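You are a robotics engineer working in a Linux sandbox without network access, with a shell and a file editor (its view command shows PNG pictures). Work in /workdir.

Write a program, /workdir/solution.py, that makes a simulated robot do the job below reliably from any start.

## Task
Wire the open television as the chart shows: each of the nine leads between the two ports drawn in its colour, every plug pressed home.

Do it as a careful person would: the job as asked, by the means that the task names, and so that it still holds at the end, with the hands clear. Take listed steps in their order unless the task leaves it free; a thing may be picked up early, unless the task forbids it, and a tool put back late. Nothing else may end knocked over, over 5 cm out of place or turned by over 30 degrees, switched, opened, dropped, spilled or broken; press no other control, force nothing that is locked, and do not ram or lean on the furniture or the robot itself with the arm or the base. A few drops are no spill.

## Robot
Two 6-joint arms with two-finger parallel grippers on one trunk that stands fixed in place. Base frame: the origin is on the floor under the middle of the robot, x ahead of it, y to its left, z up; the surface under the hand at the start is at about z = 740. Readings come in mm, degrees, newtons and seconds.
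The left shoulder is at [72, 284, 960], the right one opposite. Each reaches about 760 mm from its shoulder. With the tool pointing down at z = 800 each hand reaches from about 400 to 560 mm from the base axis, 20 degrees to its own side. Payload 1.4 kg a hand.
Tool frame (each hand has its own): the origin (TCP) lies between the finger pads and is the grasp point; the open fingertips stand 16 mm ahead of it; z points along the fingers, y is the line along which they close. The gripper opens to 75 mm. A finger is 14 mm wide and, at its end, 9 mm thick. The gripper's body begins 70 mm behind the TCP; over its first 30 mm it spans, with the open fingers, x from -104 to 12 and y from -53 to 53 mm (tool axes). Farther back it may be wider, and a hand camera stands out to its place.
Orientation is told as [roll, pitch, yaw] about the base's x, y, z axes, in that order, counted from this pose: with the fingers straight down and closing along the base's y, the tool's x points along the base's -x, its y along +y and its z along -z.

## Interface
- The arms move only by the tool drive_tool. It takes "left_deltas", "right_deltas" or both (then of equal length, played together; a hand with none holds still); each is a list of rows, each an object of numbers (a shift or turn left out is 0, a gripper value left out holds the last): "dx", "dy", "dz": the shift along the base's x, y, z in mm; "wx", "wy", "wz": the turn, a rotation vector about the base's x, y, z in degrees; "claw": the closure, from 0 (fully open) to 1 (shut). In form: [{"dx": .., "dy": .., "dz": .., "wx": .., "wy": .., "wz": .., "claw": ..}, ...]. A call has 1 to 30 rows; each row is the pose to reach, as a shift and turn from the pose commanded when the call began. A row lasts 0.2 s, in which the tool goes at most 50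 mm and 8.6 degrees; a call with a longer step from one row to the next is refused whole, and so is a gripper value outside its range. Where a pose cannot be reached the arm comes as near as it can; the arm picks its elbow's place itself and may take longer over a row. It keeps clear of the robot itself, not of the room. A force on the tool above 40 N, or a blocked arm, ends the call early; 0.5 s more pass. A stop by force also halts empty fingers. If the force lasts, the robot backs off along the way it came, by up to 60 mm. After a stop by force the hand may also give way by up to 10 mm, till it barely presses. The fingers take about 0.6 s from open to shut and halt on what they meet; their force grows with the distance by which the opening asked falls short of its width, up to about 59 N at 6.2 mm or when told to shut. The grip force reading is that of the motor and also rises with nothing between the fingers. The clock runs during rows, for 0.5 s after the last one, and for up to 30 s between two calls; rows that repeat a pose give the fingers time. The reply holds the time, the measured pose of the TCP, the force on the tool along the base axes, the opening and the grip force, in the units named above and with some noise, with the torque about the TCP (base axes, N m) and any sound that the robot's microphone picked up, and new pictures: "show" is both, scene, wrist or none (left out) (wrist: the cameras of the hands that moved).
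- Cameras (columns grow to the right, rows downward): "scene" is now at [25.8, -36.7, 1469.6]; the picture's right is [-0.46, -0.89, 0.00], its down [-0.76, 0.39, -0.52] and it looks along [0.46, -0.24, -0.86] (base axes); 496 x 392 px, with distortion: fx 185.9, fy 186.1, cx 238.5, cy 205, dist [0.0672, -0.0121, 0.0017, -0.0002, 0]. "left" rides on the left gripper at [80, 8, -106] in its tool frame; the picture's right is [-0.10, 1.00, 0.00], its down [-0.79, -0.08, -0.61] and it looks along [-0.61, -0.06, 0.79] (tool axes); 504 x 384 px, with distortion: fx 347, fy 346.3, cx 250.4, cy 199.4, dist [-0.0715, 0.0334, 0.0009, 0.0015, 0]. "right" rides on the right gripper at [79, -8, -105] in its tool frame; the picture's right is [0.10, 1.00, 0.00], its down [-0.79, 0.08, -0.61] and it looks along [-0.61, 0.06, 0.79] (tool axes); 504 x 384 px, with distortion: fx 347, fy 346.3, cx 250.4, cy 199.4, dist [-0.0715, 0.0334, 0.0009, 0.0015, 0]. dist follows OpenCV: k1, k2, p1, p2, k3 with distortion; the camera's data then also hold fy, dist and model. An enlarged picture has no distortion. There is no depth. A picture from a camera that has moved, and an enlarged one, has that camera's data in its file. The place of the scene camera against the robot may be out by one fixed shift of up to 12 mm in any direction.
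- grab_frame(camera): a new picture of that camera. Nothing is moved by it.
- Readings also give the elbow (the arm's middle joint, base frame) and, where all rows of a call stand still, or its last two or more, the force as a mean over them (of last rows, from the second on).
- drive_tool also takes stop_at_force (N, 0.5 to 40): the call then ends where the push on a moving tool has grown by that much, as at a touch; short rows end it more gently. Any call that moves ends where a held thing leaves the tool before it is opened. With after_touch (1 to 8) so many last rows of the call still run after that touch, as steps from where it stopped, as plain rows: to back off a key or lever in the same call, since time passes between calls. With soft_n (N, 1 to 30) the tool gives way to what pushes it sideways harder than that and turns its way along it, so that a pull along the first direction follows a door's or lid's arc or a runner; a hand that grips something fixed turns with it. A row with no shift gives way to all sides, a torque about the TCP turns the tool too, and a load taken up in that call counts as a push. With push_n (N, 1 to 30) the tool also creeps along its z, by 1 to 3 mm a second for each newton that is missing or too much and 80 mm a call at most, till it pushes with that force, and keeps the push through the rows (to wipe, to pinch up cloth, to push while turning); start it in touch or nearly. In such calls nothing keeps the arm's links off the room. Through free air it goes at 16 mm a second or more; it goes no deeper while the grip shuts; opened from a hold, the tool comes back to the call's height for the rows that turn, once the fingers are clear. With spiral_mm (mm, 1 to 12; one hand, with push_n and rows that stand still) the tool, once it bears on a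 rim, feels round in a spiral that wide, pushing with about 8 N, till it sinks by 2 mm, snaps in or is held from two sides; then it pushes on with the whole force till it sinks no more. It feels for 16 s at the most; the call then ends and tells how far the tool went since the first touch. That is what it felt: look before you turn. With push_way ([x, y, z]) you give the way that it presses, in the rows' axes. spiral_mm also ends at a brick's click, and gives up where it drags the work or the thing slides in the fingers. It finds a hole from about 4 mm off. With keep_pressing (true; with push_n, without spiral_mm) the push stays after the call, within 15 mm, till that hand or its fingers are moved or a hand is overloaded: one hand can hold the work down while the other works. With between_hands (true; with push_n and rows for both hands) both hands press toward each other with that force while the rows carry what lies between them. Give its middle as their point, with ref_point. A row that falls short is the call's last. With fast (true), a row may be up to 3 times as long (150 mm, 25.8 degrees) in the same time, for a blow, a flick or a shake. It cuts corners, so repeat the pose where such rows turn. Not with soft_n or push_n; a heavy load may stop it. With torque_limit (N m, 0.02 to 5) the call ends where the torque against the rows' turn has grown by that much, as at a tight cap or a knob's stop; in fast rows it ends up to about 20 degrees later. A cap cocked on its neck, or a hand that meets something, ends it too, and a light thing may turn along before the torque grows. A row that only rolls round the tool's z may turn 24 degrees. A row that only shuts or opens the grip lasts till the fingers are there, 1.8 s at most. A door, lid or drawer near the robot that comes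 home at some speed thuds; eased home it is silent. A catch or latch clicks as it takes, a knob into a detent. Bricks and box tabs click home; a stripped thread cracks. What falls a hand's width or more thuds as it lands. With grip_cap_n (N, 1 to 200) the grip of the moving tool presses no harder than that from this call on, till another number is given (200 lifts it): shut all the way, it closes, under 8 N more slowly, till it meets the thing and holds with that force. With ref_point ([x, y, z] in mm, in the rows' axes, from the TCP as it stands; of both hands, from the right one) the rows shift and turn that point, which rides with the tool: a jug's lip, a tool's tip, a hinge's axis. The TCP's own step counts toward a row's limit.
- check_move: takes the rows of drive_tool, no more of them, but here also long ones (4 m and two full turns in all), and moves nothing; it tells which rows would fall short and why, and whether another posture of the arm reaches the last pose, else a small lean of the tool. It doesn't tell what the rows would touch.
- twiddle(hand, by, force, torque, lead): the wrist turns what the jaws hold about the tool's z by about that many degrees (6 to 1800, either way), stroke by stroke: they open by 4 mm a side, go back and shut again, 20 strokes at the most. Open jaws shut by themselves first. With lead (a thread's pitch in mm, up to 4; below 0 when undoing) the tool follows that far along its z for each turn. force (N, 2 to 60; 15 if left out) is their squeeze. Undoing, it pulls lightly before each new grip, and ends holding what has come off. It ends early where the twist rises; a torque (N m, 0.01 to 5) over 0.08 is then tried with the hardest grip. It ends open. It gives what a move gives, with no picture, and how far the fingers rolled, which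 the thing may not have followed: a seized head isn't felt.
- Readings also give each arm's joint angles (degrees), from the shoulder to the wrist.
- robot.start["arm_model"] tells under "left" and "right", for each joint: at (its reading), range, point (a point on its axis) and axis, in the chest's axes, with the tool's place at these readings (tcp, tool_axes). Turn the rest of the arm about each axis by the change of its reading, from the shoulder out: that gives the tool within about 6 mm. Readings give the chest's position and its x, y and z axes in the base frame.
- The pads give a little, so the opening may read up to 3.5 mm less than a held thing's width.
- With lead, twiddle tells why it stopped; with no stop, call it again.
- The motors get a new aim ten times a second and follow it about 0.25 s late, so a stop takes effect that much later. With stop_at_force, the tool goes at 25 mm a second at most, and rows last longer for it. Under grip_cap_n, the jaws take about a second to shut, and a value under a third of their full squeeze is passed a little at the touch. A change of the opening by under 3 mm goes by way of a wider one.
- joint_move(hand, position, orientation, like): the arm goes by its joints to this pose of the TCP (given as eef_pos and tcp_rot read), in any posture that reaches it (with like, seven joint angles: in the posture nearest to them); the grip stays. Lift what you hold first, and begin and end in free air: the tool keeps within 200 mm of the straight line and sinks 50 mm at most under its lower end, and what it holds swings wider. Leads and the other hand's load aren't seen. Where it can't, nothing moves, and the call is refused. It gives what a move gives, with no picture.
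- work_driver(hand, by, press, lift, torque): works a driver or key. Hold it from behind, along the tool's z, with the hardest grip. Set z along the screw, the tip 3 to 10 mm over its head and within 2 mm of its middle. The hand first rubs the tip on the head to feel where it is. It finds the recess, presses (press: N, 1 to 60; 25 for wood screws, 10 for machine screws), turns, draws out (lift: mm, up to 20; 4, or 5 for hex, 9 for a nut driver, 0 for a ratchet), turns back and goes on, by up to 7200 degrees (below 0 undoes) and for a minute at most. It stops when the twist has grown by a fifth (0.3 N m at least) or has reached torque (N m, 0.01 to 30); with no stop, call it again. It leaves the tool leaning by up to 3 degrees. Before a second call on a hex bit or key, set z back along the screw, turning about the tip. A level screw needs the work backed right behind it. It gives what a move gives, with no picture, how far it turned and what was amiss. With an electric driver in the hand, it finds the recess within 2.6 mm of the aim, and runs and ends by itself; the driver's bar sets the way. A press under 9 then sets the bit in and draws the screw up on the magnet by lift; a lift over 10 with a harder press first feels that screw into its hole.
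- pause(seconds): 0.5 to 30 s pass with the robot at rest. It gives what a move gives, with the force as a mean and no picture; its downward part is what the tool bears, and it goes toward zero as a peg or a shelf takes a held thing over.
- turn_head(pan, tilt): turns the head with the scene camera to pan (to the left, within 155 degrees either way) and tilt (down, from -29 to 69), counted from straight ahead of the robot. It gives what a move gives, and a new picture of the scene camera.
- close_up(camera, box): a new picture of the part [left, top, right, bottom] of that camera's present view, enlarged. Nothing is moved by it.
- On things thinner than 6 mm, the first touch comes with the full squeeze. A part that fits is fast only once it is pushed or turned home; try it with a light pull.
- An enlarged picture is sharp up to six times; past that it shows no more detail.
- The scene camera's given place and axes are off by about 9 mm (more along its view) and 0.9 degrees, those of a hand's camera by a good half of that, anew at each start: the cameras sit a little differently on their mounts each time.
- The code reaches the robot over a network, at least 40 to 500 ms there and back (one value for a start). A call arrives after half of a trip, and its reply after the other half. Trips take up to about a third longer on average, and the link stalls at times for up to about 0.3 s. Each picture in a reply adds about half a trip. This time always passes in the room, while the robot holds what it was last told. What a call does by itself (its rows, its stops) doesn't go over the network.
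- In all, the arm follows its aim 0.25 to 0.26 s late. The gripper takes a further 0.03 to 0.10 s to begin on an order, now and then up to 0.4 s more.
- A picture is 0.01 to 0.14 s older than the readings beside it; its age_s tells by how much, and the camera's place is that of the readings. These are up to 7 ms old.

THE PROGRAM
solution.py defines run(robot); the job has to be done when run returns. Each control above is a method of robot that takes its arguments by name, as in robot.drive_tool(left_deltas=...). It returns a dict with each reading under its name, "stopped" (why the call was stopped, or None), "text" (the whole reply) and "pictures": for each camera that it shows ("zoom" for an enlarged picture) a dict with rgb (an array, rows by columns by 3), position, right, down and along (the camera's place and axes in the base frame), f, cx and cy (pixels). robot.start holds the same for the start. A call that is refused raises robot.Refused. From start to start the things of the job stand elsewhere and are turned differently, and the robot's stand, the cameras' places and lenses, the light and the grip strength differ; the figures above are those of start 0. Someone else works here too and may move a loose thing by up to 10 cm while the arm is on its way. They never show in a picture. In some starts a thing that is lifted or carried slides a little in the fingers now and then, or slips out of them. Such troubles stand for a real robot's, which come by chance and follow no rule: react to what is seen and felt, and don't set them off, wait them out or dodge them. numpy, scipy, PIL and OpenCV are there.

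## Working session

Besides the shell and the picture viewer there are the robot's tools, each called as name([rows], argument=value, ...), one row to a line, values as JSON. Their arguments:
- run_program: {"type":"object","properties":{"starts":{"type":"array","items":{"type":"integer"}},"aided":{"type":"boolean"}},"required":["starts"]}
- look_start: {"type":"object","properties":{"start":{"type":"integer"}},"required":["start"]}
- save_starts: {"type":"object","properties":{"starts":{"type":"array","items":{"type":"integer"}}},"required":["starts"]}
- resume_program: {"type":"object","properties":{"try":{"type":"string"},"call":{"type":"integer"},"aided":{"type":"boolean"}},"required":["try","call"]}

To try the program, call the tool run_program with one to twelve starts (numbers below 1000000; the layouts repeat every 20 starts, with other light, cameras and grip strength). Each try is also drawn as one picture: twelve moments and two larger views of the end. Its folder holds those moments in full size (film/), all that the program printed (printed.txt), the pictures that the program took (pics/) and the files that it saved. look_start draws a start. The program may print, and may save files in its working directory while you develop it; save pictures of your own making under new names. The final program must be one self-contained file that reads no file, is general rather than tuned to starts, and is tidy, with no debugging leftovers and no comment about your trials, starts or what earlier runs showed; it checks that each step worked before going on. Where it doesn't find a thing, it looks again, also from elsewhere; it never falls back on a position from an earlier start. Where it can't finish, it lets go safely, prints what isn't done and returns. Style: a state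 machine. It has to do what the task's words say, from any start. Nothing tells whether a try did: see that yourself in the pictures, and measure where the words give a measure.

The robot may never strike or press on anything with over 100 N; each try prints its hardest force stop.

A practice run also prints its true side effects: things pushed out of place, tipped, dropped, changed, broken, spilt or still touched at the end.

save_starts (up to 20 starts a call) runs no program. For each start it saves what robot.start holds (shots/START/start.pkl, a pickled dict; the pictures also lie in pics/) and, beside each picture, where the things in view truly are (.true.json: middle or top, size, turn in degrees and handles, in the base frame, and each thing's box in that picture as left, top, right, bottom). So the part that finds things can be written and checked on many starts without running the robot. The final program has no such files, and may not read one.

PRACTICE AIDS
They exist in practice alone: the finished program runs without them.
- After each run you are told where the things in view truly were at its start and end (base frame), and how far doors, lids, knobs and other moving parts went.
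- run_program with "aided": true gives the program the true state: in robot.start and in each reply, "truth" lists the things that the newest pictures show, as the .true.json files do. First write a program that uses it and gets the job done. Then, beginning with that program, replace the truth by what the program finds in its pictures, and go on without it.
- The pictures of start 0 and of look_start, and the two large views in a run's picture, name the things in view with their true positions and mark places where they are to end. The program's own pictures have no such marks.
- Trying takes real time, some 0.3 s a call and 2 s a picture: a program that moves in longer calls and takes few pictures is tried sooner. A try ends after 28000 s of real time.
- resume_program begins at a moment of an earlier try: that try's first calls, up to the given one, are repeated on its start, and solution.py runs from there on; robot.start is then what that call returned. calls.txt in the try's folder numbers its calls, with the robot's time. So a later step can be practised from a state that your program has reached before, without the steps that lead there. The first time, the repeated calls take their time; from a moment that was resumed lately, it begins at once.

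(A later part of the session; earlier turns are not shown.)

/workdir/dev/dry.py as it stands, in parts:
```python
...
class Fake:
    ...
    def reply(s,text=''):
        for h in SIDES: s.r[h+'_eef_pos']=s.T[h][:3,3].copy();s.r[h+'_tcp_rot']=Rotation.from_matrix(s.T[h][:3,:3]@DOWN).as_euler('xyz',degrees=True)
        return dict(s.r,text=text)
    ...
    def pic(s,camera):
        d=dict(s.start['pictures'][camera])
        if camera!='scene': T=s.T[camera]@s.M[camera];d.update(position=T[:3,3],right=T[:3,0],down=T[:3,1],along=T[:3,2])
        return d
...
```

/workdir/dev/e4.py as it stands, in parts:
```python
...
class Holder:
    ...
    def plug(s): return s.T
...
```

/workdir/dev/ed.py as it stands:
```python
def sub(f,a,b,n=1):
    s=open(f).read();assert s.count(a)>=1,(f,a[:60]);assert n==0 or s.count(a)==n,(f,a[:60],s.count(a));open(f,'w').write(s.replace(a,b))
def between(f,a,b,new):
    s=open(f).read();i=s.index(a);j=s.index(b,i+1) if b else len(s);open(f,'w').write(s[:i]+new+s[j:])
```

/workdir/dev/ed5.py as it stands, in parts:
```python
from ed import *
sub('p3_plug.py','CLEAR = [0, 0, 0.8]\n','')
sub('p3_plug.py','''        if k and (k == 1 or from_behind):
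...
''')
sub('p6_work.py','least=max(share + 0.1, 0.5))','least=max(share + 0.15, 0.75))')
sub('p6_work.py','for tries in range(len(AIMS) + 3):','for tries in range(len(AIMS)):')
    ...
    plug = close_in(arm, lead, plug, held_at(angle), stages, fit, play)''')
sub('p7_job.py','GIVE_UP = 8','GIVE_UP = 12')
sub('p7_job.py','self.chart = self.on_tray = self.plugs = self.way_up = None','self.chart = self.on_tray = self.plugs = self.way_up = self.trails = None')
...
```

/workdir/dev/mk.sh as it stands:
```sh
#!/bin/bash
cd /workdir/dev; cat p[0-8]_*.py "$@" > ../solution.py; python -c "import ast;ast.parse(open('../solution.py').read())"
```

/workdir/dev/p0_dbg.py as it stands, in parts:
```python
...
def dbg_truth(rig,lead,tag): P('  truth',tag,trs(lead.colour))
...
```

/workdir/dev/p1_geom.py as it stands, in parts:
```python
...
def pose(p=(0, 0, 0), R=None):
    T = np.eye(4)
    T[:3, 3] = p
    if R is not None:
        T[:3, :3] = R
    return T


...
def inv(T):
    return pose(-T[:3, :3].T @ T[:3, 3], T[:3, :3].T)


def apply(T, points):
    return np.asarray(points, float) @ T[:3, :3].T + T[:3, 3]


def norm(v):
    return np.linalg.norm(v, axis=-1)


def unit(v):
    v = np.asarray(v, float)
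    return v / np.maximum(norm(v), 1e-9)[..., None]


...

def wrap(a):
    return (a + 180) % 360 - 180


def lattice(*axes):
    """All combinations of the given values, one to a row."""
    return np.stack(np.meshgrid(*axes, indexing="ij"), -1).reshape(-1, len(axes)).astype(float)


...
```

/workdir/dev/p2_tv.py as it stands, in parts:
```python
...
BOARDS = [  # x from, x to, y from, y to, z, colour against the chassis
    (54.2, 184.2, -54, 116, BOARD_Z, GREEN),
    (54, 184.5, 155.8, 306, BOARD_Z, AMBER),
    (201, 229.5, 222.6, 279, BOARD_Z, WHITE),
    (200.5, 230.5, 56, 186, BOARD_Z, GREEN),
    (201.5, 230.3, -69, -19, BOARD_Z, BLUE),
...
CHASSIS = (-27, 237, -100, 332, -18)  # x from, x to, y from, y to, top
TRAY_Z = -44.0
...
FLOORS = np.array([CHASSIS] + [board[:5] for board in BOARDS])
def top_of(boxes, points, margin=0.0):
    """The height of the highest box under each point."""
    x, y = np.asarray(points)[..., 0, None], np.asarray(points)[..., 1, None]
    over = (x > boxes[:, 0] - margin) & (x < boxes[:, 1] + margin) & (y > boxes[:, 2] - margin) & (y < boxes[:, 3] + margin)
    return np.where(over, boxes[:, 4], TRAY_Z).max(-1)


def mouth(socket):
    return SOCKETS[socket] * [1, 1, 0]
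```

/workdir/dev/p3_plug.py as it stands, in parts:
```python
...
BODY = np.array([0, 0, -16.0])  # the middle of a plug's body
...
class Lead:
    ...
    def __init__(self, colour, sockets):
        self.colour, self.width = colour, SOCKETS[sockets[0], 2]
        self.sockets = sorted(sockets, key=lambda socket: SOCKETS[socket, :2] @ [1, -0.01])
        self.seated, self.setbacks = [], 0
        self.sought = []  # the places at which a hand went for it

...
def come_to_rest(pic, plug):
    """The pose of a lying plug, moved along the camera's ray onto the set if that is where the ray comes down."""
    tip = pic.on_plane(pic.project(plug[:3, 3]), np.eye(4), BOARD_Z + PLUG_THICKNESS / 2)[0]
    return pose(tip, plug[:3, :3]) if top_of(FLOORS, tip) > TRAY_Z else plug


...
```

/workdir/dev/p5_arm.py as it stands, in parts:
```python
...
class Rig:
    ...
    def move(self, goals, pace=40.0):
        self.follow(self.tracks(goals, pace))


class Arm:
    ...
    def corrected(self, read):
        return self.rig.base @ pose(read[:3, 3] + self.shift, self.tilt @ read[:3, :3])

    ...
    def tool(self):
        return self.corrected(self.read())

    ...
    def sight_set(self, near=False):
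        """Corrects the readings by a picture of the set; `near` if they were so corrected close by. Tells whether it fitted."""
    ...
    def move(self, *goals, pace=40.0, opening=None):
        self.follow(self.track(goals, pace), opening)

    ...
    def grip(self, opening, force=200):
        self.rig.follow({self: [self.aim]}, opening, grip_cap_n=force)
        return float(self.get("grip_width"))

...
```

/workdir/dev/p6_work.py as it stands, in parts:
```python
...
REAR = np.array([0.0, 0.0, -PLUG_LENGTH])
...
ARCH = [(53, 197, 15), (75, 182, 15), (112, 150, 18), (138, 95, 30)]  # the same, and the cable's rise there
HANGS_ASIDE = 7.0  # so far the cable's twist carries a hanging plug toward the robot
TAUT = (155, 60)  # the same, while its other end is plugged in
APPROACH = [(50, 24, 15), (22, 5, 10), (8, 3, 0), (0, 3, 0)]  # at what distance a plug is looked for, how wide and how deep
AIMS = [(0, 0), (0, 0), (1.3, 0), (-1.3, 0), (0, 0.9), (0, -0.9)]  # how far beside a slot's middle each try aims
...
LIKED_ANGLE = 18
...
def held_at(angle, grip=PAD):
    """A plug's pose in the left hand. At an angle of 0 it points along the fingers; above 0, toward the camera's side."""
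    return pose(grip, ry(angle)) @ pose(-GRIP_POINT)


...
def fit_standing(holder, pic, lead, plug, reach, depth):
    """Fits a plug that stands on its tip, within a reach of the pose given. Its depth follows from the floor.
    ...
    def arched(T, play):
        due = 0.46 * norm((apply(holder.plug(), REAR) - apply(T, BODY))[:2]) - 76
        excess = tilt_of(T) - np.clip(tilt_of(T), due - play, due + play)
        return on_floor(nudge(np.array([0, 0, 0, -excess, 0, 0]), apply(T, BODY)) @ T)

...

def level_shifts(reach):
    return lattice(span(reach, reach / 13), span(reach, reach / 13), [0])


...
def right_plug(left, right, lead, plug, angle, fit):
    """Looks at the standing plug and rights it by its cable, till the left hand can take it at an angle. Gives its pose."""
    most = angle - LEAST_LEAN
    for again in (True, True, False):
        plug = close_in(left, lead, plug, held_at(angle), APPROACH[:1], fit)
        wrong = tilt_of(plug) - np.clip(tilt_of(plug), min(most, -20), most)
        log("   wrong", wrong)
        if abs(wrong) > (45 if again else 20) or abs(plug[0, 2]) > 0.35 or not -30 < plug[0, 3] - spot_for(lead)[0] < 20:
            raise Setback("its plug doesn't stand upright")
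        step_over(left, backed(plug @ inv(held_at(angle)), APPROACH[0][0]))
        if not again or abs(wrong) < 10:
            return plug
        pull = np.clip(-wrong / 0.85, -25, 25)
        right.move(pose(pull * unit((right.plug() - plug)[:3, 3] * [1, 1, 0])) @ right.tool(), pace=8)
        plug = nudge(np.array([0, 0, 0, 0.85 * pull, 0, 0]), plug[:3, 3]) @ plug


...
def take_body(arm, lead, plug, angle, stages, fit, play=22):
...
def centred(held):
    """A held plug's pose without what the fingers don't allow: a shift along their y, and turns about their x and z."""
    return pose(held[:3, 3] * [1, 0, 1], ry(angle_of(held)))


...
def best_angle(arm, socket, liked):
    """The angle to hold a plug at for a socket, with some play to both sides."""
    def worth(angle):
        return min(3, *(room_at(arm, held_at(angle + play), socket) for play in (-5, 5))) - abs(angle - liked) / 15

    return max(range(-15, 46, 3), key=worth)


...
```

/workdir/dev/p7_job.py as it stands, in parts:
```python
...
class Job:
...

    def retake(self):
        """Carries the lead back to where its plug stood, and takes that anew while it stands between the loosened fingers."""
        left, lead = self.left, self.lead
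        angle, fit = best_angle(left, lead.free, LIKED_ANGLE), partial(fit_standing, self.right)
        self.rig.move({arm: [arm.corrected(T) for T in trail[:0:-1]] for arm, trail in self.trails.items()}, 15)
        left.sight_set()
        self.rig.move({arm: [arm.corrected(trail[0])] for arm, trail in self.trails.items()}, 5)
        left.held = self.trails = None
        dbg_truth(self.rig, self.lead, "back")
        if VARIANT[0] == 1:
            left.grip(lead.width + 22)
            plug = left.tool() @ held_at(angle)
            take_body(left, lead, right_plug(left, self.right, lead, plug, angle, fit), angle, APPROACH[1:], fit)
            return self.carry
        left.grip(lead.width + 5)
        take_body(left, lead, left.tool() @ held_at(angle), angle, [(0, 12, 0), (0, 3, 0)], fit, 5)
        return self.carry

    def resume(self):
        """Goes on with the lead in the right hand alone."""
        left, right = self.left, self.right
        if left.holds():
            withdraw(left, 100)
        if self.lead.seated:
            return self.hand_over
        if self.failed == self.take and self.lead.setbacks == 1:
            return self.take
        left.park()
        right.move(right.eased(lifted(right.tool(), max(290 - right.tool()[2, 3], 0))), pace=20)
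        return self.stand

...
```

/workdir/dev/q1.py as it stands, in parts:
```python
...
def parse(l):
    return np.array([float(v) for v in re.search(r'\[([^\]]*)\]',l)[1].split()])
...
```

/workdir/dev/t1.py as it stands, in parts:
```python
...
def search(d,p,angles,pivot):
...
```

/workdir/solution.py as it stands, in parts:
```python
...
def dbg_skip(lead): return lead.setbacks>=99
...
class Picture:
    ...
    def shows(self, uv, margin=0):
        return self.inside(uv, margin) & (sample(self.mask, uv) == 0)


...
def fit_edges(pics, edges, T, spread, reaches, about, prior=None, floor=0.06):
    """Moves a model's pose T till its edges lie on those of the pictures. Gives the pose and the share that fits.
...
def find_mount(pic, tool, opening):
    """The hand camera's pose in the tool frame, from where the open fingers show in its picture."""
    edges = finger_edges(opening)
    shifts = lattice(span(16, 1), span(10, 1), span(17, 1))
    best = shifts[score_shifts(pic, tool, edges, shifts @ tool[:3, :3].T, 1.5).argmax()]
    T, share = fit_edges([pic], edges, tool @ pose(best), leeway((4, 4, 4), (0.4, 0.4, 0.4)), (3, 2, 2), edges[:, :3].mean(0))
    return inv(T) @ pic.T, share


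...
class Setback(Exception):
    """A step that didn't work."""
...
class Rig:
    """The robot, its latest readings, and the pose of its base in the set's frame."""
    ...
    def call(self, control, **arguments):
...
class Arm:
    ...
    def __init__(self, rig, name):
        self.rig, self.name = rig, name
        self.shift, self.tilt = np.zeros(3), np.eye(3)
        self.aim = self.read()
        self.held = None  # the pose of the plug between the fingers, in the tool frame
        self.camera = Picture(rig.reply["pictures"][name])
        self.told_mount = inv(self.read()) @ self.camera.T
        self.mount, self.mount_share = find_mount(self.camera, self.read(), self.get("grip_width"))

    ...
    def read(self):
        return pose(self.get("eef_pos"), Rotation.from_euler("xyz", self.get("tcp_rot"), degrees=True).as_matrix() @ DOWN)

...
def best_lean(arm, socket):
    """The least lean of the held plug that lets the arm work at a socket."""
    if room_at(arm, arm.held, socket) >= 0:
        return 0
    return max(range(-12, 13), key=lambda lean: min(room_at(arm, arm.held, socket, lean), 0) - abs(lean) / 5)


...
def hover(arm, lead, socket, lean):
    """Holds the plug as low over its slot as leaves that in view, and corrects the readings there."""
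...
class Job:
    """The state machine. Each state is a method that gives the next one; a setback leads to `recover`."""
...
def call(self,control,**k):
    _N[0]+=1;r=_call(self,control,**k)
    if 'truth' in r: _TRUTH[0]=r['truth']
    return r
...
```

```bash
cd /workdir/dev; cat > ed6.py <<'E'
from ed import *
between('p7_job.py','    def retake(self):','    def resume(self):','''    def retake(self):
        """Carries the lead back to where its plug stood, and takes that anew while it stands between the loosened fingers."""
        left, right, lead = self.left, self.right, self.lead
        self.rig.move({arm: [arm.corrected(T) for T in trail[:0:-1]] for arm, trail in self.trails.items()}, 15)
        left.sight_set()
        stood = {arm: arm.corrected(trail[0]) for arm, trail in self.trails.items()}
        away = unit((stood[right] - stood[left])[:3, 3] * [1, 1, 0])
        self.rig.move({left: [stood[left]], right: [pose(SET_IN * away) @ stood[right]]}, 5)
        left.held = self.trails = None
        lead.curl = SET_IN * RIGHTING
        left.grip(lead.width + 2.5)
        dbg_truth(self.rig, self.lead, "back")
        angle = best_angle(left, lead.free, LIKED_ANGLE)
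        take_body(left, lead, left.tool() @ held_at(angle), angle, [(0, 12, 0), (0, 3, 0)], partial(fit_between, left, right), 2.5)
        return self.carry

''')
sub('p6_work.py','due = 0.46 * norm((apply(holder.plug(), REAR) - apply(T, BODY))[:2]) - 76','due = 0.46 * norm((apply(holder.plug(), REAR) - apply(T, BODY))[:2]) - 76 - lead.curl')
sub('p6_work.py','''def level_shifts(reach):''','''def fit_between(arm, holder, *sought):
    """Fits a standing plug that an arm's fingers keep from turning aside."""
    found, share = fit_standing(holder, *sought)
    return arm.tool() @ centred(inv(arm.tool()) @ found), share


def level_shifts(reach):''')
sub('p6_work.py','pull = np.clip(-wrong / 0.85, -25, 25)','pull = np.clip(-wrong / RIGHTING, -25, 25)')
sub('p6_work.py','np.array([0, 0, 0, 0.85 * pull, 0, 0])','np.array([0, 0, 0, RIGHTING * pull, 0, 0])')
sub('p6_work.py','''TAUT = (155, 60)  # the same, while its other end is plugged in
''','')
sub('p6_work.py','''HANGS_ASIDE = 7.0 ''','''TAUT = (155, 60)  # distance and height of the held end while the other one is plugged in
RIGHTING = 0.85  # by so many degrees a standing plug turns for each mm that its cable's held end moves
SET_IN = 18.0  # so much farther off that end has to be once the cable has kept a bend
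HANGS_ASIDE = 7.0 ''')
sub('p3_plug.py','''        self.sought = [] ''','''        self.curl = 0.0  # by so many degrees a lasting bend of its cable tilts its standing plug
        self.sought = [] ''')
E
python ed6.py; cat dry.py | head -70; grep -n "log(\|dbg_" p[1-7]_*.py | grep -v "^\S*\s*log(\|^\S*\s*dbg_[a-z]*(" ; sed -n 1,20p p1_geom.py
```

```text
# dry run of a built solution on a perfect kinematic stand-in: catches program errors and reach problems
import sys,pickle,os,traceback,inspect,tempfile,numpy as np
src=sys.argv[1];start=sys.argv[2];POP=len(sys.argv)>3
G={};exec(compile(open(src).read(),src,'exec'),G);globals().update({k:v for k,v in G.items() if not k.startswith('__')})
os.chdir(tempfile.mkdtemp())
class Fake:
    class Refused(Exception): pass
    def __init__(s):
        s.start=pickle.load(open(f'/workdir/shots/{start}/start.pkl','rb'));s.r=dict(s.start);s.r['text']='';s.r['stopped']=None
        s.T={h:pose(s.r[h+'_eef_pos'],Rotation.from_euler('xyz',s.r[h+'_tcp_rot'],degrees=True).as_matrix()@DOWN) for h in SIDES}
        s.M={h:inv(s.T[h])@Picture(s.r['pictures'][h]).T for h in SIDES};s.worst={}
    def reply(s,text=''):
        for h in SIDES: s.r[h+'_eef_pos']=s.T[h][:3,3].copy();s.r[h+'_tcp_rot']=Rotation.from_matrix(s.T[h][:3,:3]@DOWN).as_euler('xyz',degrees=True)
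        return dict(s.r,text=text)
    def drive_tool(s,left_deltas=None,right_deltas=None,**k):
        names=[f.function for f in inspect.stack(0)];text='';st=next(n for n in names[::-1] if hasattr(Job,n) and n not in('run','__init__'))
        assert not(left_deltas and right_deltas) or len(left_deltas)==len(right_deltas)
        for h,rows in(('left',left_deltas),('right',right_deltas)):
            if not rows: continue
            assert len(rows)<=30;T0=s.T[h]
            for r in rows:
                T=pose(T0[:3,3]+[r['dx'],r['dy'],r['dz']],turn([r['wx'],r['wy'],r['wz']])@T0[:3,:3]);d=inv(s.T[h])@T
                assert norm(d[:3,3])<=50 and norm(turn_of(d[:3,:3]))<=8.6,(st,show(d))
                s.T[h]=T;w=s.worst.setdefault(st,[99,99,999])
                w[0]=min(w[0],round(joint_margin(h,T)));w[1]=min(w[1],round(clearance(h,T)));w[2]=min(w[2],round(apart(s.T['left'],s.T['right'])))
                if 'claw' in r:
                    o=75*(1-r['claw']);assert 0<=r['claw']<=1
                    if o<1 and JOB.lead: o=7.6 if 'untwist' in names else JOB.lead.width-(1.4 if h=='left' else 4.2)
                    s.r[h+'_grip_width']=o
            s.r['clock']+=0.2*len(rows)+.7
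        if 'press' in names and len(left_deltas)>=4: text='heard: snap'
        return s.reply(text)
    def pic(s,camera):
        d=dict(s.start['pictures'][camera])
        if camera!='scene': T=s.T[camera]@s.M[camera];d.update(position=T[:3,3],right=T[:3,0],down=T[:3,1],along=T[:3,2])
        return d
    def grab_frame(s,camera): return dict(text='',pictures={camera:s.pic(camera)})
    def close_up(s,camera,box): assert box[0]>=0 and box[1]>=0;return dict(text='',pictures={'zoom':s.pic(camera)})
    def pause(s,seconds): s.r['clock']+=seconds;return s.reply()
    def turn_head(s,pan,tilt): return s.reply()
PAIRS=dict(pink=(14,17),blue=(13,16),purple=(12,15),white=(10,9),orange=(8,11),brown=(3,7),red=(2,6),yellow=(1,5),green=(0,4))
S=find_set(Picture(pickle.load(open(f'/workdir/shots/{start}/start.pkl','rb'))['pictures']['scene']))
G['find_set']=lambda pic:(S[0],.8);G['read_chart']=lambda *a:PAIRS;G['find_chart']=lambda pic:pose([400,0,100])
G['locate_set']=lambda pic,T,*a:(np.eye(4),.8);G['cable_offset']=lambda *a:0;G['drag']=lambda *a:DR.append(a[2]);DR=[]
_n=[0];_fp=fit_plug
def fp(pics,lead,guesses,*a,**k):
    _n[0]+=1
    if _n[0]<3: _fp(pics,lead,guesses,*a,**k)
    if len(guesses)==108:
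        TW.append(TW.pop(0));return guesses[len(guesses)//2-6+6]@pose(R=rz(0)) if 0 else (guesses[48+6]@nudge(np.r_[0,0,0,0,0,TW[-1]],BODY),.8)
    return guesses[len(guesses)//2],.8
TW=[80,0,-70,0,0];G['fit_plug']=fp;G['fit_edges']=lambda pics,e,T,*a,**k:(np.eye(4),.9)
order='yellow blue brown green white pink purple red orange'.split()
def fl(pic,bench,lead):
    if lead.colour=='white': return 0.3,[]
    y=-150-27*order.index(lead.colour);x=sum(DR);return 2,[(1,plug_pose([240+x,y,-39.5],0,-90)),(1,plug_pose([-10+x,y,-39.5],180,-90))]
G['find_lead']=fl;G['map_bench']=lambda *a:None;_out=set()
def si(pic,lead,socket):
    if POP and len(lead.seated)==2 and lead not in _out and sys._getframe(1).f_code.co_name!='<genexpr>': _out.add(lead);return 0
    return 1
G['stands_in']=si;G['dbg_map']=lambda *a:None
f=Fake();JOB=Job(f);JOB.run();print(round(f.r['clock']),{l.colour:l.setbacks for l in JOB.leads if l.setbacks},f.worst)
if os.path.exists('log.txt'): os.system("grep -E 'SETBACK|twist' log.txt | grep -v ' out ' | cut -c1-100 | head -12")
p1_geom.py:116:        self.log = np.log(cv2.GaussianBlur(self.rgb.astype(np.float32), (0, 0), 0.7) + 12)
p3_plug.py:39:    return np.array(WHITE) if colour == "white" else unit(chroma(np.log(np.array(COLOURS[colour]) + 12.0)))
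p3_plug.py:45:    shades = np.log(np.minimum(gain[:, None] * np.add.outer(glare, COLOURS[colour]), 255) + 12)
p3_plug.py:46:    tolls = 0.08 * abs(np.log(gain / 0.8)) + glare * (1.5 - gain) / 500
p3_plug.py:74:        change, full = chroma(self.log - ground), chroma(np.log(0.8 * np.array(COLOURS[colour]) + 12) - ground)
p7_job.py:175:        if self.drawn > 20 and self.on_tray is not None and all(len(lead.seated) == 2 or dbg_skip(lead) for lead in self.leads):
import copy
import re
from collections import Counter
from functools import lru_cache, partial

import cv2
import numpy as np
from scipy.optimize import linear_sum_assignment
from scipy.sparse import coo_matrix
from scipy.sparse.csgraph import dijkstra
from scipy.spatial.distance import cdist
from scipy.spatial.transform import Rotation

# ---------------------------------------------------------------- geometry
# Poses are 4 x 4 matrices; lengths are in mm and angles in degrees.

UP = np.array([0.0, 0.0, 1.0])


def pose(p=(0, 0, 0), R=None):
```

```bash
cd /workdir/dev; cat > strip.py <<'E'
import glob,re,ast,sys
head=open('head.txt').read()
src=''.join(open(f).read() for f in sorted(glob.glob('p[1-7]_*.py')))
src=re.sub(r'(?m)^ *(log|dbg_\w+)\(.*\n','',src)
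for a,b in ((' or dbg_skip(lead)',''),('self.mount, self.mount_share = find_mount','self.mount = find_mount'),
            ('    T, share = fit_edges([pic], edges, tool @ pose(best)','    T, _ = fit_edges([pic], edges, tool @ pose(best)'),('return inv(T) @ pic.T, share','return inv(T) @ pic.T')):
    assert a in src,a;src=src.replace(a,b)
src=head+src;tree=ast.parse(src)
assert 'dbg' not in src and not re.search(r'(?<![.\w])(log|show)\(',src)
words=re.findall(r'\w+',src)
for node in ast.walk(tree):
    names=[node.name] if isinstance(node,(ast.FunctionDef,ast.ClassDef)) else [node.id] if isinstance(node,ast.Name) and isinstance(node.ctx,ast.Store) else [node.attr] if isinstance(node,ast.Attribute) and isinstance(node.ctx,ast.Store) else [a.asname or a.name for a in node.names] if isinstance(node,(ast.Import,ast.ImportFrom)) else []
    for n in names:
        if words.count(n)<2 and n!='_': print('unused',n)
    if isinstance(node,ast.FunctionDef):
        loads={x.id for x in ast.walk(node) if isinstance(x,ast.Name) and isinstance(x.ctx,ast.Load)}
        for x in {x.id for x in ast.walk(node) if isinstance(x,ast.Name) and isinstance(x.ctx,ast.Store)}|{a.arg for a in node.args.args}:
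            if x not in loads and x not in('_','self'): print('unused local',node.name,x)
open(sys.argv[1],'w').write(src);print(len(src.split('\n')),'lines; longest',max(map(len,src.split('\n'))))
E
cat > head.txt <<'E'
"""Wires the open television as its chart shows.

For each lead, the right hand takes one plug by its tongue and stands the other one on its tip in the set.
The left hand takes that plug and presses it home, then takes the first one over and presses it home too.
The hands' cameras correct the arms' readings at each step; grip widths, a snap and the head's camera tell whether it worked.
"""

E
python strip.py clean.py; cat p2_tv.py
cat > e41.py <<'E'

_plug_in=plug_in;_FORCED=[]
def plug_in(arm,lead,socket):
    if not _FORCED and lead.colour=='green':
        _FORCED.append(1);hover(arm,lead,socket,best_lean(arm,socket));arm.rig.call('pause',seconds=30);raise Setback('forced')
    _plug_in(arm,lead,socket)
_call2=Rig.call
def call2(self,control,**k):
    if self.reply['clock']>2600: print('time cap');raise KeyboardInterrupt
    return _call2(self,control,**k)
Rig.call=call2
def run(robot):
    try: Job(robot).run()
    except KeyboardInterrupt: pass
E
./mk.sh e41.py; (timeout 250 python dry.py ../solution.py 409 2>&1 | tail -5) & (timeout 250 python dry.py clean.py 402 pop 2>&1 | tail -5); wait
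```

```text
unused wrap
unused local fit_standing depth
unused PARTS
1947 lines; longest 144


# ---------------------------------------------------------------- the television
# The set's frame: x away from its speakers' edge, y along that edge, z = 0 at the ports' tops.

BOARD_Z = -11.5
GREEN, AMBER, BLUE = (-0.45, 0.75, -0.3), (0.55, 0.15, -0.7), (-0.55, -0.15, 0.7)
BLACK, WHITE = (-0.33, -0.33, -0.33), (0.33, 0.33, 0.33)
BOARDS = [  # x from, x to, y from, y to, z, colour against the chassis
    (54.2, 184.2, -54, 116, BOARD_Z, GREEN),
    (54, 184.5, 155.8, 306, BOARD_Z, AMBER),
    (201, 229.5, 222.6, 279, BOARD_Z, WHITE),
    (200.5, 230.5, 56, 186, BOARD_Z, GREEN),
    (201.5, 230.3, -69, -19, BOARD_Z, BLUE),
    (92, 176.4, -94, -70, BOARD_Z, AMBER),
    (-17, 9, 62, 114, BOARD_Z, GREEN),
    (-19.2, 19.2, -88.2, 16, -13.5, BLACK),
    (-19.2, 19.2, 153.8, 258, -13.5, BLACK),
    (-16.3, 16.3, 268.5, 324.5, -13.5, BLACK),
]
SOCKETS = np.array([  # x, y and the width of the plug that fits
    (0, 0, 11), (-4, 80, 11), (0, 170, 11), (0, 286, 14), (70, 6, 11), (70, 52, 11),
    (70, 98, 11), (70, 284, 14), (104, -36, 14), (124, 98, 18), (124, 174, 18), (152, -82, 14),
    (168, -6, 14), (168, 58, 18), (166, 284, 11), (215, -50, 14), (215, 128, 18), (215, 244, 11),
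], float)
SLOT_DEPTH, SLOT_PLAY = 5.6, 2.4  # a slot's size along x; how much narrower than its plug's body it is


def board_edges():
    edges = Edges()
    for *outline, colour in BOARDS:
        edges.rectangle(*outline, colour, gap=7, trim=3)
    return edges.done()


def slot_edges(sockets, gap=2.5):
    edges = Edges()
    for x, y, width in sockets:
        a, b = SLOT_DEPTH / 2 + 0.25, (width - SLOT_PLAY) / 2 + 0.25
        edges.rectangle(x - a, x + a, y - b, y + b, 0, BLACK, gap, trim=0.8)
    return edges.done()


SET_MIDDLE = np.array([105, 116, BOARD_Z])
SET_CORNERS = lattice([-35, 245], [-108, 340], [-49, 0])
BOARD_EDGES = board_edges()
SET_EDGES = np.vstack([BOARD_EDGES, slot_edges(SOCKETS)])


def search_set(pic, T, reach, yaws, cell=2.0):
    """Slides and turns the set in its own plane to where the boards' colours fit best. Gives the score and the pose."""
    low, high = np.array([-25.0, -100.0]), np.array([237.0, 330.0])
    shape = tuple(((high - low) / cell).astype(int))
    model = np.zeros((*shape, 3), np.float32)
    for x0, x1, y0, y1, _, colour in BOARDS:
        (i0, j0), (i1, j1) = np.round((np.array([[x0, y0], [x1, y1]]) - low) / cell).astype(int)
        model[i0:i1, j0:j1] = colour

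    def detail(image):
        return cv2.GaussianBlur(image, (0, 0), 1) - cv2.GaussianBlur(image, (0, 0), 5)

    model, pad = detail(model), int(reach / cell)
    i, j = np.meshgrid(np.arange(-pad, shape[0] + pad), np.arange(-pad, shape[1] + pad), indexing="ij")
    grid = np.dstack([low[0] + (i + 0.5) * cell, low[1] + (j + 0.5) * cell, np.full(i.shape, BOARD_Z)])
    best = -np.inf, T
    for yaw in yaws:
        turned = T @ nudge(np.array([0, 0, 0, 0, 0, yaw], float), SET_MIDDLE)
        uv = pic.project(apply(turned, grid))
        seen = pic.shows(uv).astype(np.uint8)
        flat = np.clip(detail(sample(pic.log, uv)), -0.2, 0.2) * cv2.erode(seen, np.ones((5, 5), np.uint8))[..., None]
        score = cv2.matchTemplate(flat, model, cv2.TM_CCORR)
        a, b = np.unravel_index(score.argmax(), score.shape)
        if score[a, b] > best[0]:
            best = score[a, b], turned @ pose([(a - pad) * cell, (b - pad) * cell, 0])
    return best


def locate_set(pic, T, reach, spread):
    """The set's pose from one picture and a guess T, with the share of its edges that fit."""
    start = search_set(pic, T, reach, span(6, 3))[1] if reach else T
    about = pic.on_plane(pic.c * [1, 0.7], start, 0)[0]
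    rough = fit_edges([pic], BOARD_EDGES, start, spread, (12, 8, 5), about)[0]
    return fit_edges([pic], SET_EDGES, rough, spread, (4, 3, 2), about, prior=start)


def find_set(pic):
    """The set's pose in the base frame from a wide picture of the table, with the share of its edges that fit."""
    tries = [search_set(pic, pose([300, 200 * k, 789], rz(45 * k)), 300, span(20, 5), 5.0) for k in (-1, 0, 1)]
    return locate_set(pic, max(tries, key=lambda found: found[0])[1], 0, leeway((20, 20, 4), (1, 1, 5)))


def find_chart(pic):
    """Where the chart's drawing would hang if it were as large as the set, from a wide picture in the set's frame."""
    pic.hide(SET_CORNERS)
    tries = []
    for distance, yaw in lattice(850 * 1.07 ** np.arange(6), [-12, 0, 12]):
        middle = pic.eye + distance * unit(np.array([450, -50, 80]) - pic.eye)
        tries.append(search_set(pic, pose(middle, rz(yaw) @ ry(-60)) @ pose(-SET_MIDDLE), 400, [0], 5.0))
    return max(tries, key=lambda found: found[0])[1]


def read_chart(pic, T):
    """The two sockets of each colour from an enlarged picture of the chart near the pose T, or None."""
    edges = BOARD_EDGES.copy()
    edges[:, 2] = BOARD_Z
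    T, share = fit_edges([pic], edges, T, leeway((30, 30, 80), (12, 12, 8)), (14, 10, 7, 5, 3, 3), SET_MIDDLE)
    spots = np.c_[SOCKETS[:, :2], np.full(len(SOCKETS), BOARD_Z)]
    uv = pic.project(apply(T, spots[:, None] + lattice(span(2, 1), span(3, 1), [0])))
    grey = sample(pic.log, pic.project(apply(T, lattice([36], np.arange(-80, 320, 10), [BOARD_Z]))))
    seen = np.median(sample(pic.log, uv), 1) - chroma(np.median(grey, 0))
    names = list(COLOURS) * 2
    cost = np.array([unlikeness(seen, name) for name in names])
    order = linear_sum_assignment(cost)[1]
    pairs = {name: (order[k], order[k + len(COLOURS)]) for k, name in enumerate(COLOURS)}
    log("chart", share, cost[np.arange(len(names)), order].max())
    if share > 0.6 and pic.inside(uv).all() and all(SOCKETS[a, 2] == SOCKETS[b, 2] for a, b in pairs.values()):
        return pairs
    return None


CHASSIS = (-27, 237, -100, 332, -18)  # x from, x to, y from, y to, top
TRAY_Z = -44.0
PARTS = np.array([  # what stands up from the boards
    (100, 136, 16, 48, 1), (163, 177, 197, 238, 3), (100, 136, 212, 243, 3), (109, 131, 273, 295, -3),
    (64, 76, 173, 212, 3), (65, 77, 231, 253, -2), (135, 161, -50, -30, -4),
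] + [(x - 6.5, x + 6.5, y - w / 2 - 1, y + w / 2 + 1, 0) for x, y, w in SOCKETS])
FLOORS = np.array([CHASSIS] + [board[:5] for board in BOARDS])


def top_of(boxes, points, margin=0.0):
    """The height of the highest box under each point."""
    x, y = np.asarray(points)[..., 0, None], np.asarray(points)[..., 1, None]
    over = (x > boxes[:, 0] - margin) & (x < boxes[:, 1] + margin) & (y > boxes[:, 2] - margin) & (y < boxes[:, 3] + margin)
    return np.where(over, boxes[:, 4], TRAY_Z).max(-1)


def mouth(socket):
    return SOCKETS[socket] * [1, 1, 0]
../solution.py:25: RuntimeWarning: invalid value encountered in arccos
  if tag=='held': W=tool@T;P('  held',_N[0],'a',angle_of(T),'grip',apply(T,GRIP_POINT),'moved',show(inv(guess)@T)[:3],'sh',share,'tilt',np.degrees(np.arccos(-W[2,2])),'true',t and t[2])
SETBACK insert forced
All leads are wired.
1469 {'green': 1} {'survey': [7, 99, 223], 'draw_tray': [7, 99, 359], 'pick': [7, 98, 359], 'stand': [7, 77, 387], 'take': [8, 51, 34], 'carry': [9, 23, -24], 'insert': [10, 19, 53], 'hand_over': [11, 20, -23], 'carry_on': [6, 28, -23], 'choose': [8, 64, 253], 'retake': [11, 35, -63], 'return_tray': [7, 99, 359]}
All leads are wired.
3089 {} {'survey': [7, 99, 293], 'draw_tray': [7, 99, 419], 'pick': [7, 99, 419], 'stand': [8, 99, 440], 'take': [8, 99, 48], 'carry': [8, 27, 8], 'insert': [9, 39, 55], 'hand_over': [10, 33, -1], 'carry_on': [7, 79, -1], 'choose': [8, 87, 293], 'unplug': [8, 58, 242], 'give': [7, 94, 6], 'resume': [8, 99, 102], 'return_tray': [7, 99, 419]}
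```

```bash
cd /workdir/dev; python - <<'E'
from ed import *
between('p2_tv.py','PARTS = np.array([','FLOORS = ','')
between('p1_geom.py','def wrap(a):','def lattice(','')
between('p2_tv.py','def top_of(','def mouth(','''def over_set(point):
    return CHASSIS[0] < point[0] < CHASSIS[1] and CHASSIS[2] < point[1] < CHASSIS[3]


''')
sub('p2_tv.py','FLOORS = np.array([CHASSIS] + [board[:5] for board in BOARDS])\n','')
sub('p3_plug.py','if top_of(FLOORS, tip) > TRAY_Z else plug','if over_set(tip) else plug')
E
grep -n "top_of\|FLOORS" p*.py | grep -v "^pd\|^pl\|^po"; sed 's/Job(robot).run()/Job(robot).run()/' e41.py > /tmp/e.py; echo "def ONLY(seed): return ['green']" >> /tmp/e.py; ./mk.sh /tmp/e.py; sed 's/^if os.path.exists.*/os.system("sed -n \\"\/STATE take\/,\/STATE hand_over\/p\\" log.txt | cut -c1-110| grep -v sight | head -70")/' dry.py > /tmp/dry2.py; python /tmp/dry2.py ../solution.py 409 2>&1 | tail -72
```

```text
  #47 l t=66 n=12 [ 70.  -55.3  34.   -8.6  -8.6 -89.7] F [-0.1  0.2  1. ] w 32.99999999999999 
  close 48 [ 70.  -64.3 -17.7] tilt 7.9 hd -90.0 moved [0. 0. 0. 0. 0. 0.] sh 0.8 true None
  #49 l t=68 n=11 [ 70.  -57.9  20.3  -8.6  -8.6 -89.7] F [-0.1  0.2  1. ] w 32.99999999999999 
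  close 50 [ 70.  -64.3 -17.7] tilt 7.9 hd -90.0 moved [0. 0. 0. 0. 0. 0.] sh 0.8 true None
  #51 l t=72 n=12 [ 70.  -59.4  12.4  -8.6  -8.6 -89.7] F [-0.1  0.2  1. ] w 32.99999999999999 
  close 52 [ 70.  -64.3 -17.7] tilt 7.9 hd -90.0 moved [0. 0. 0. 0. 0. 0.] sh 0.8 true None
  #53 l t=72 n=1 [ 70.  -59.4  12.4  -8.6  -8.6 -89.7] F [-0.1  0.2  1. ] w 9.6 
  #54 l t=73 n=1 [ 70.  -59.4  12.4  -8.6  -8.6 -89.7] F [-0.1  0.2  1. ] w 9.6 
STATE carry green 73.4
  #56 l t=76 n=2 [ 70.  -59.4  27.4  -8.6  -8.6 -89.7] F [-0.1  0.2  1. ] w 9.6 
  #56 r t=76 n=2 [  77.  -237.2   90.1   23.5   23.5  -87.8] F [-0.9  0.8 -0.8] w 6.8 
  #57 l t=79 n=5 [  50.  -119.4   37.4   -8.6   -8.6  -89.7] F [-0.1  0.2  1. ] w 9.6 
  #57 r t=79 n=5 [  57.  -297.2  100.1   23.5   23.5  -87.8] F [-0.9  0.8 -0.8] w 6.8 
  held 58 a 3.0 grip [ 0.   0.  12.5] moved [0. 0. 0.] sh 0.8 tilt 7.9 true None
bearing [-70.  20.   0.] 4.0
bearing [-70.  40.  15.] 1.56
bearing [-85.  40.   0.] 2.75
bearing [-85.  30.   0.] 3.15
bearing [-70.  20.   0.] 4.0
  #59 l t=90 n=24 [-0.7  0.  55.5  0.  -3.   0. ] F [-0.1  0.2  1. ] w 9.6 
  #59 r t=90 n=24 [  62.3 -171.1   62.9   12.2   17.4  -69.3] F [-0.9  0.8 -0.8] w 6.8 
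STATE insert green 90.0
  #61 l t=93 n=11 [-0.7 -0.  47.5 -0.  -3.   0. ] F [-0.1  0.2  1. ] w 9.6 
  #63 l t=96 n=11 [-0.7  0.  40.5  0.  -3.   0. ] F [-0.1  0.2  1. ] w 9.6 
  held 65 a 3.0 grip [ 0.   0.  12.5] moved [0. 0. 0.] sh 0.8 tilt nan true None
  #66 l t=99 n=11 [-0.7  0.  35.  -0.  -3.   0. ] F [-0.1  0.2  1. ] w 9.6 
  held 67 a 3.0 grip [ 0.   0.  12.5] moved [0. 0. 0.] sh 0.8 tilt nan true None
  slot 67 [0. 0. 0.] sh 0.9
SETBACK insert forced
STATE recover green 128.7
STATE retake green 128.7
  #70 l t=142 n=30 [  50.  -119.4   37.4   -8.6   -8.6  -89.7] F [-0.1  0.2  1. ] w 9.6 
  #70 r t=142 n=30 [  57.  -297.2  100.1   23.5   23.5  -87.8] F [-0.9  0.8 -0.8] w 6.8 
  #71 l t=145 n=5 [ 70.  -59.4  27.4  -8.6  -8.6 -89.7] F [-0.1  0.2  1. ] w 9.6 
  #71 r t=145 n=5 [  77.  -237.2   90.1   23.5   23.5  -87.8] F [-0.9  0.8 -0.8] w 6.8 
  #73 l t=149 n=5 [ 70.  -59.4  12.4  -8.6  -8.6 -89.7] F [-0.1  0.2  1. ] w 9.6 
  #73 r t=149 n=5 [  77.7 -255.2   75.1   23.5   23.5  -87.8] F [-0.9  0.8 -0.8] w 6.8 
  #74 l t=150 n=1 [ 70.  -59.4  12.4  -8.6  -8.6 -89.7] F [-0.1  0.2  1. ] w 13.499999999999995 
  truth back []
  #75 l t=153 n=11 [ 70.  -59.4  12.4  -8.6  -8.6 -89.7] F [-0.1  0.2  1. ] w 13.499999999999995 
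  close 76 [ 70.  -66.2 -17.7] tilt 14.89 hd -90.0 moved [-1.9  0.   0.3  0.  -7.  -0. ] sh 0.8 true None
  #77 l t=156 n=11 [ 70.  -57.7  11.6 -14.  -14.  -89.2] F [-0.1  0.2  1. ] w 13.499999999999995 
  close 78 [ 70.  -66.2 -17.7] tilt 14.89 hd -90.0 moved [ 0.  0. -0.  0.  0.  0.] sh 0.8 true None
  #79 l t=156 n=1 [ 70.  -57.7  11.6 -14.  -14.  -89.2] F [-0.1  0.2  1. ] w 9.6 
  #80 l t=157 n=1 [ 70.  -57.7  11.6 -14.  -14.  -89.2] F [-0.1  0.2  1. ] w 9.6 
STATE carry green 157.4
  #82 l t=160 n=2 [ 70.  -57.7  26.6 -14.  -14.  -89.2] F [-0.1  0.2  1. ] w 9.6 
  #82 r t=160 n=2 [  77.7 -255.2   90.1   23.5   23.5  -87.8] F [-0.9  0.8 -0.8] w 6.8 
  #83 l t=163 n=5 [  50.  -117.7   36.6  -14.   -14.   -89.2] F [-0.1  0.2  1. ] w 9.6 
  #83 r t=163 n=5 [  57.7 -315.2  100.1   23.5   23.5  -87.8] F [-0.9  0.8 -0.8] w 6.8 
  held 84 a 3.0 grip [ 0.   0.  12.5] moved [0. 0. 0.] sh 0.8 tilt 14.89 true None
bearing [-70.  20.   0.] 4.0
bearing [-85.  40.   0.] 2.65
bearing [-85.  40.   0.] 2.75
bearing [-85.  30.   0.] 3.15
bearing [-70.  20.   0.] 4.0
  #85 l t=174 n=24 [-0.7 -0.  55.5 -0.  -3.   0. ] F [-0.1  0.2  1. ] w 9.6 
  #85 r t=174 n=24 [  62.3 -171.1   62.9   12.2   17.4  -69.3] F [-0.9  0.8 -0.8] w 6.8 
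STATE insert green 174.0
  #87 l t=177 n=11 [-0.7 -0.  47.5 -0.  -3.   0. ] F [-0.1  0.2  1. ] w 9.6 
  #89 l t=180 n=11 [-0.7  0.  40.5  0.  -3.  -0. ] F [-0.1  0.2  1. ] w 9.6 
  held 91 a 3.0 grip [ 0.   0.  12.5] moved [0. 0. 0.] sh 0.8 tilt nan true None
   lean 0 6.92
Not done: the pink lead has 0 of its 2 plugs in.
Not done: the brown lead has 0 of its 2 plugs in.
Not done: the white lead has 0 of its 2 plugs in.
Not done: the blue lead has 0 of its 2 plugs in.
Not done: the red lead has 0 of its 2 plugs in.
Not done: the purple lead has 0 of its 2 plugs in.
Not done: the yellow lead has 0 of its 2 plugs in.
Not done: the orange lead has 0 of its 2 plugs in.
259 {'pink': 99, 'brown': 99, 'white': 99, 'blue': 99, 'red': 99, 'purple': 99, 'yellow': 99, 'orange': 99, 'green': 1} {'survey': [7, 99, 223], 'draw_tray': [7, 99, 359], 'pick': [8, 99, 359], 'stand': [11, 77, 426], 'take': [8, 53, 49], 'carry': [11, 35, 5], 'insert': [15, 31, 57], 'retake': [11, 35, -63], 'hand_over': [20, 45, -23], 'carry_on': [6, 50, -23], 'choose': [8, 99, 311], 'return_tray': [7, 99, 359]}
```

```bash
cd /workdir/dev; ./mk.sh e41.py; python strip.py clean.py; mkdir -p old11; cp p*.py clean.py old11/
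```

```text
unused local fit_standing depth
1935 lines; longest 144
```

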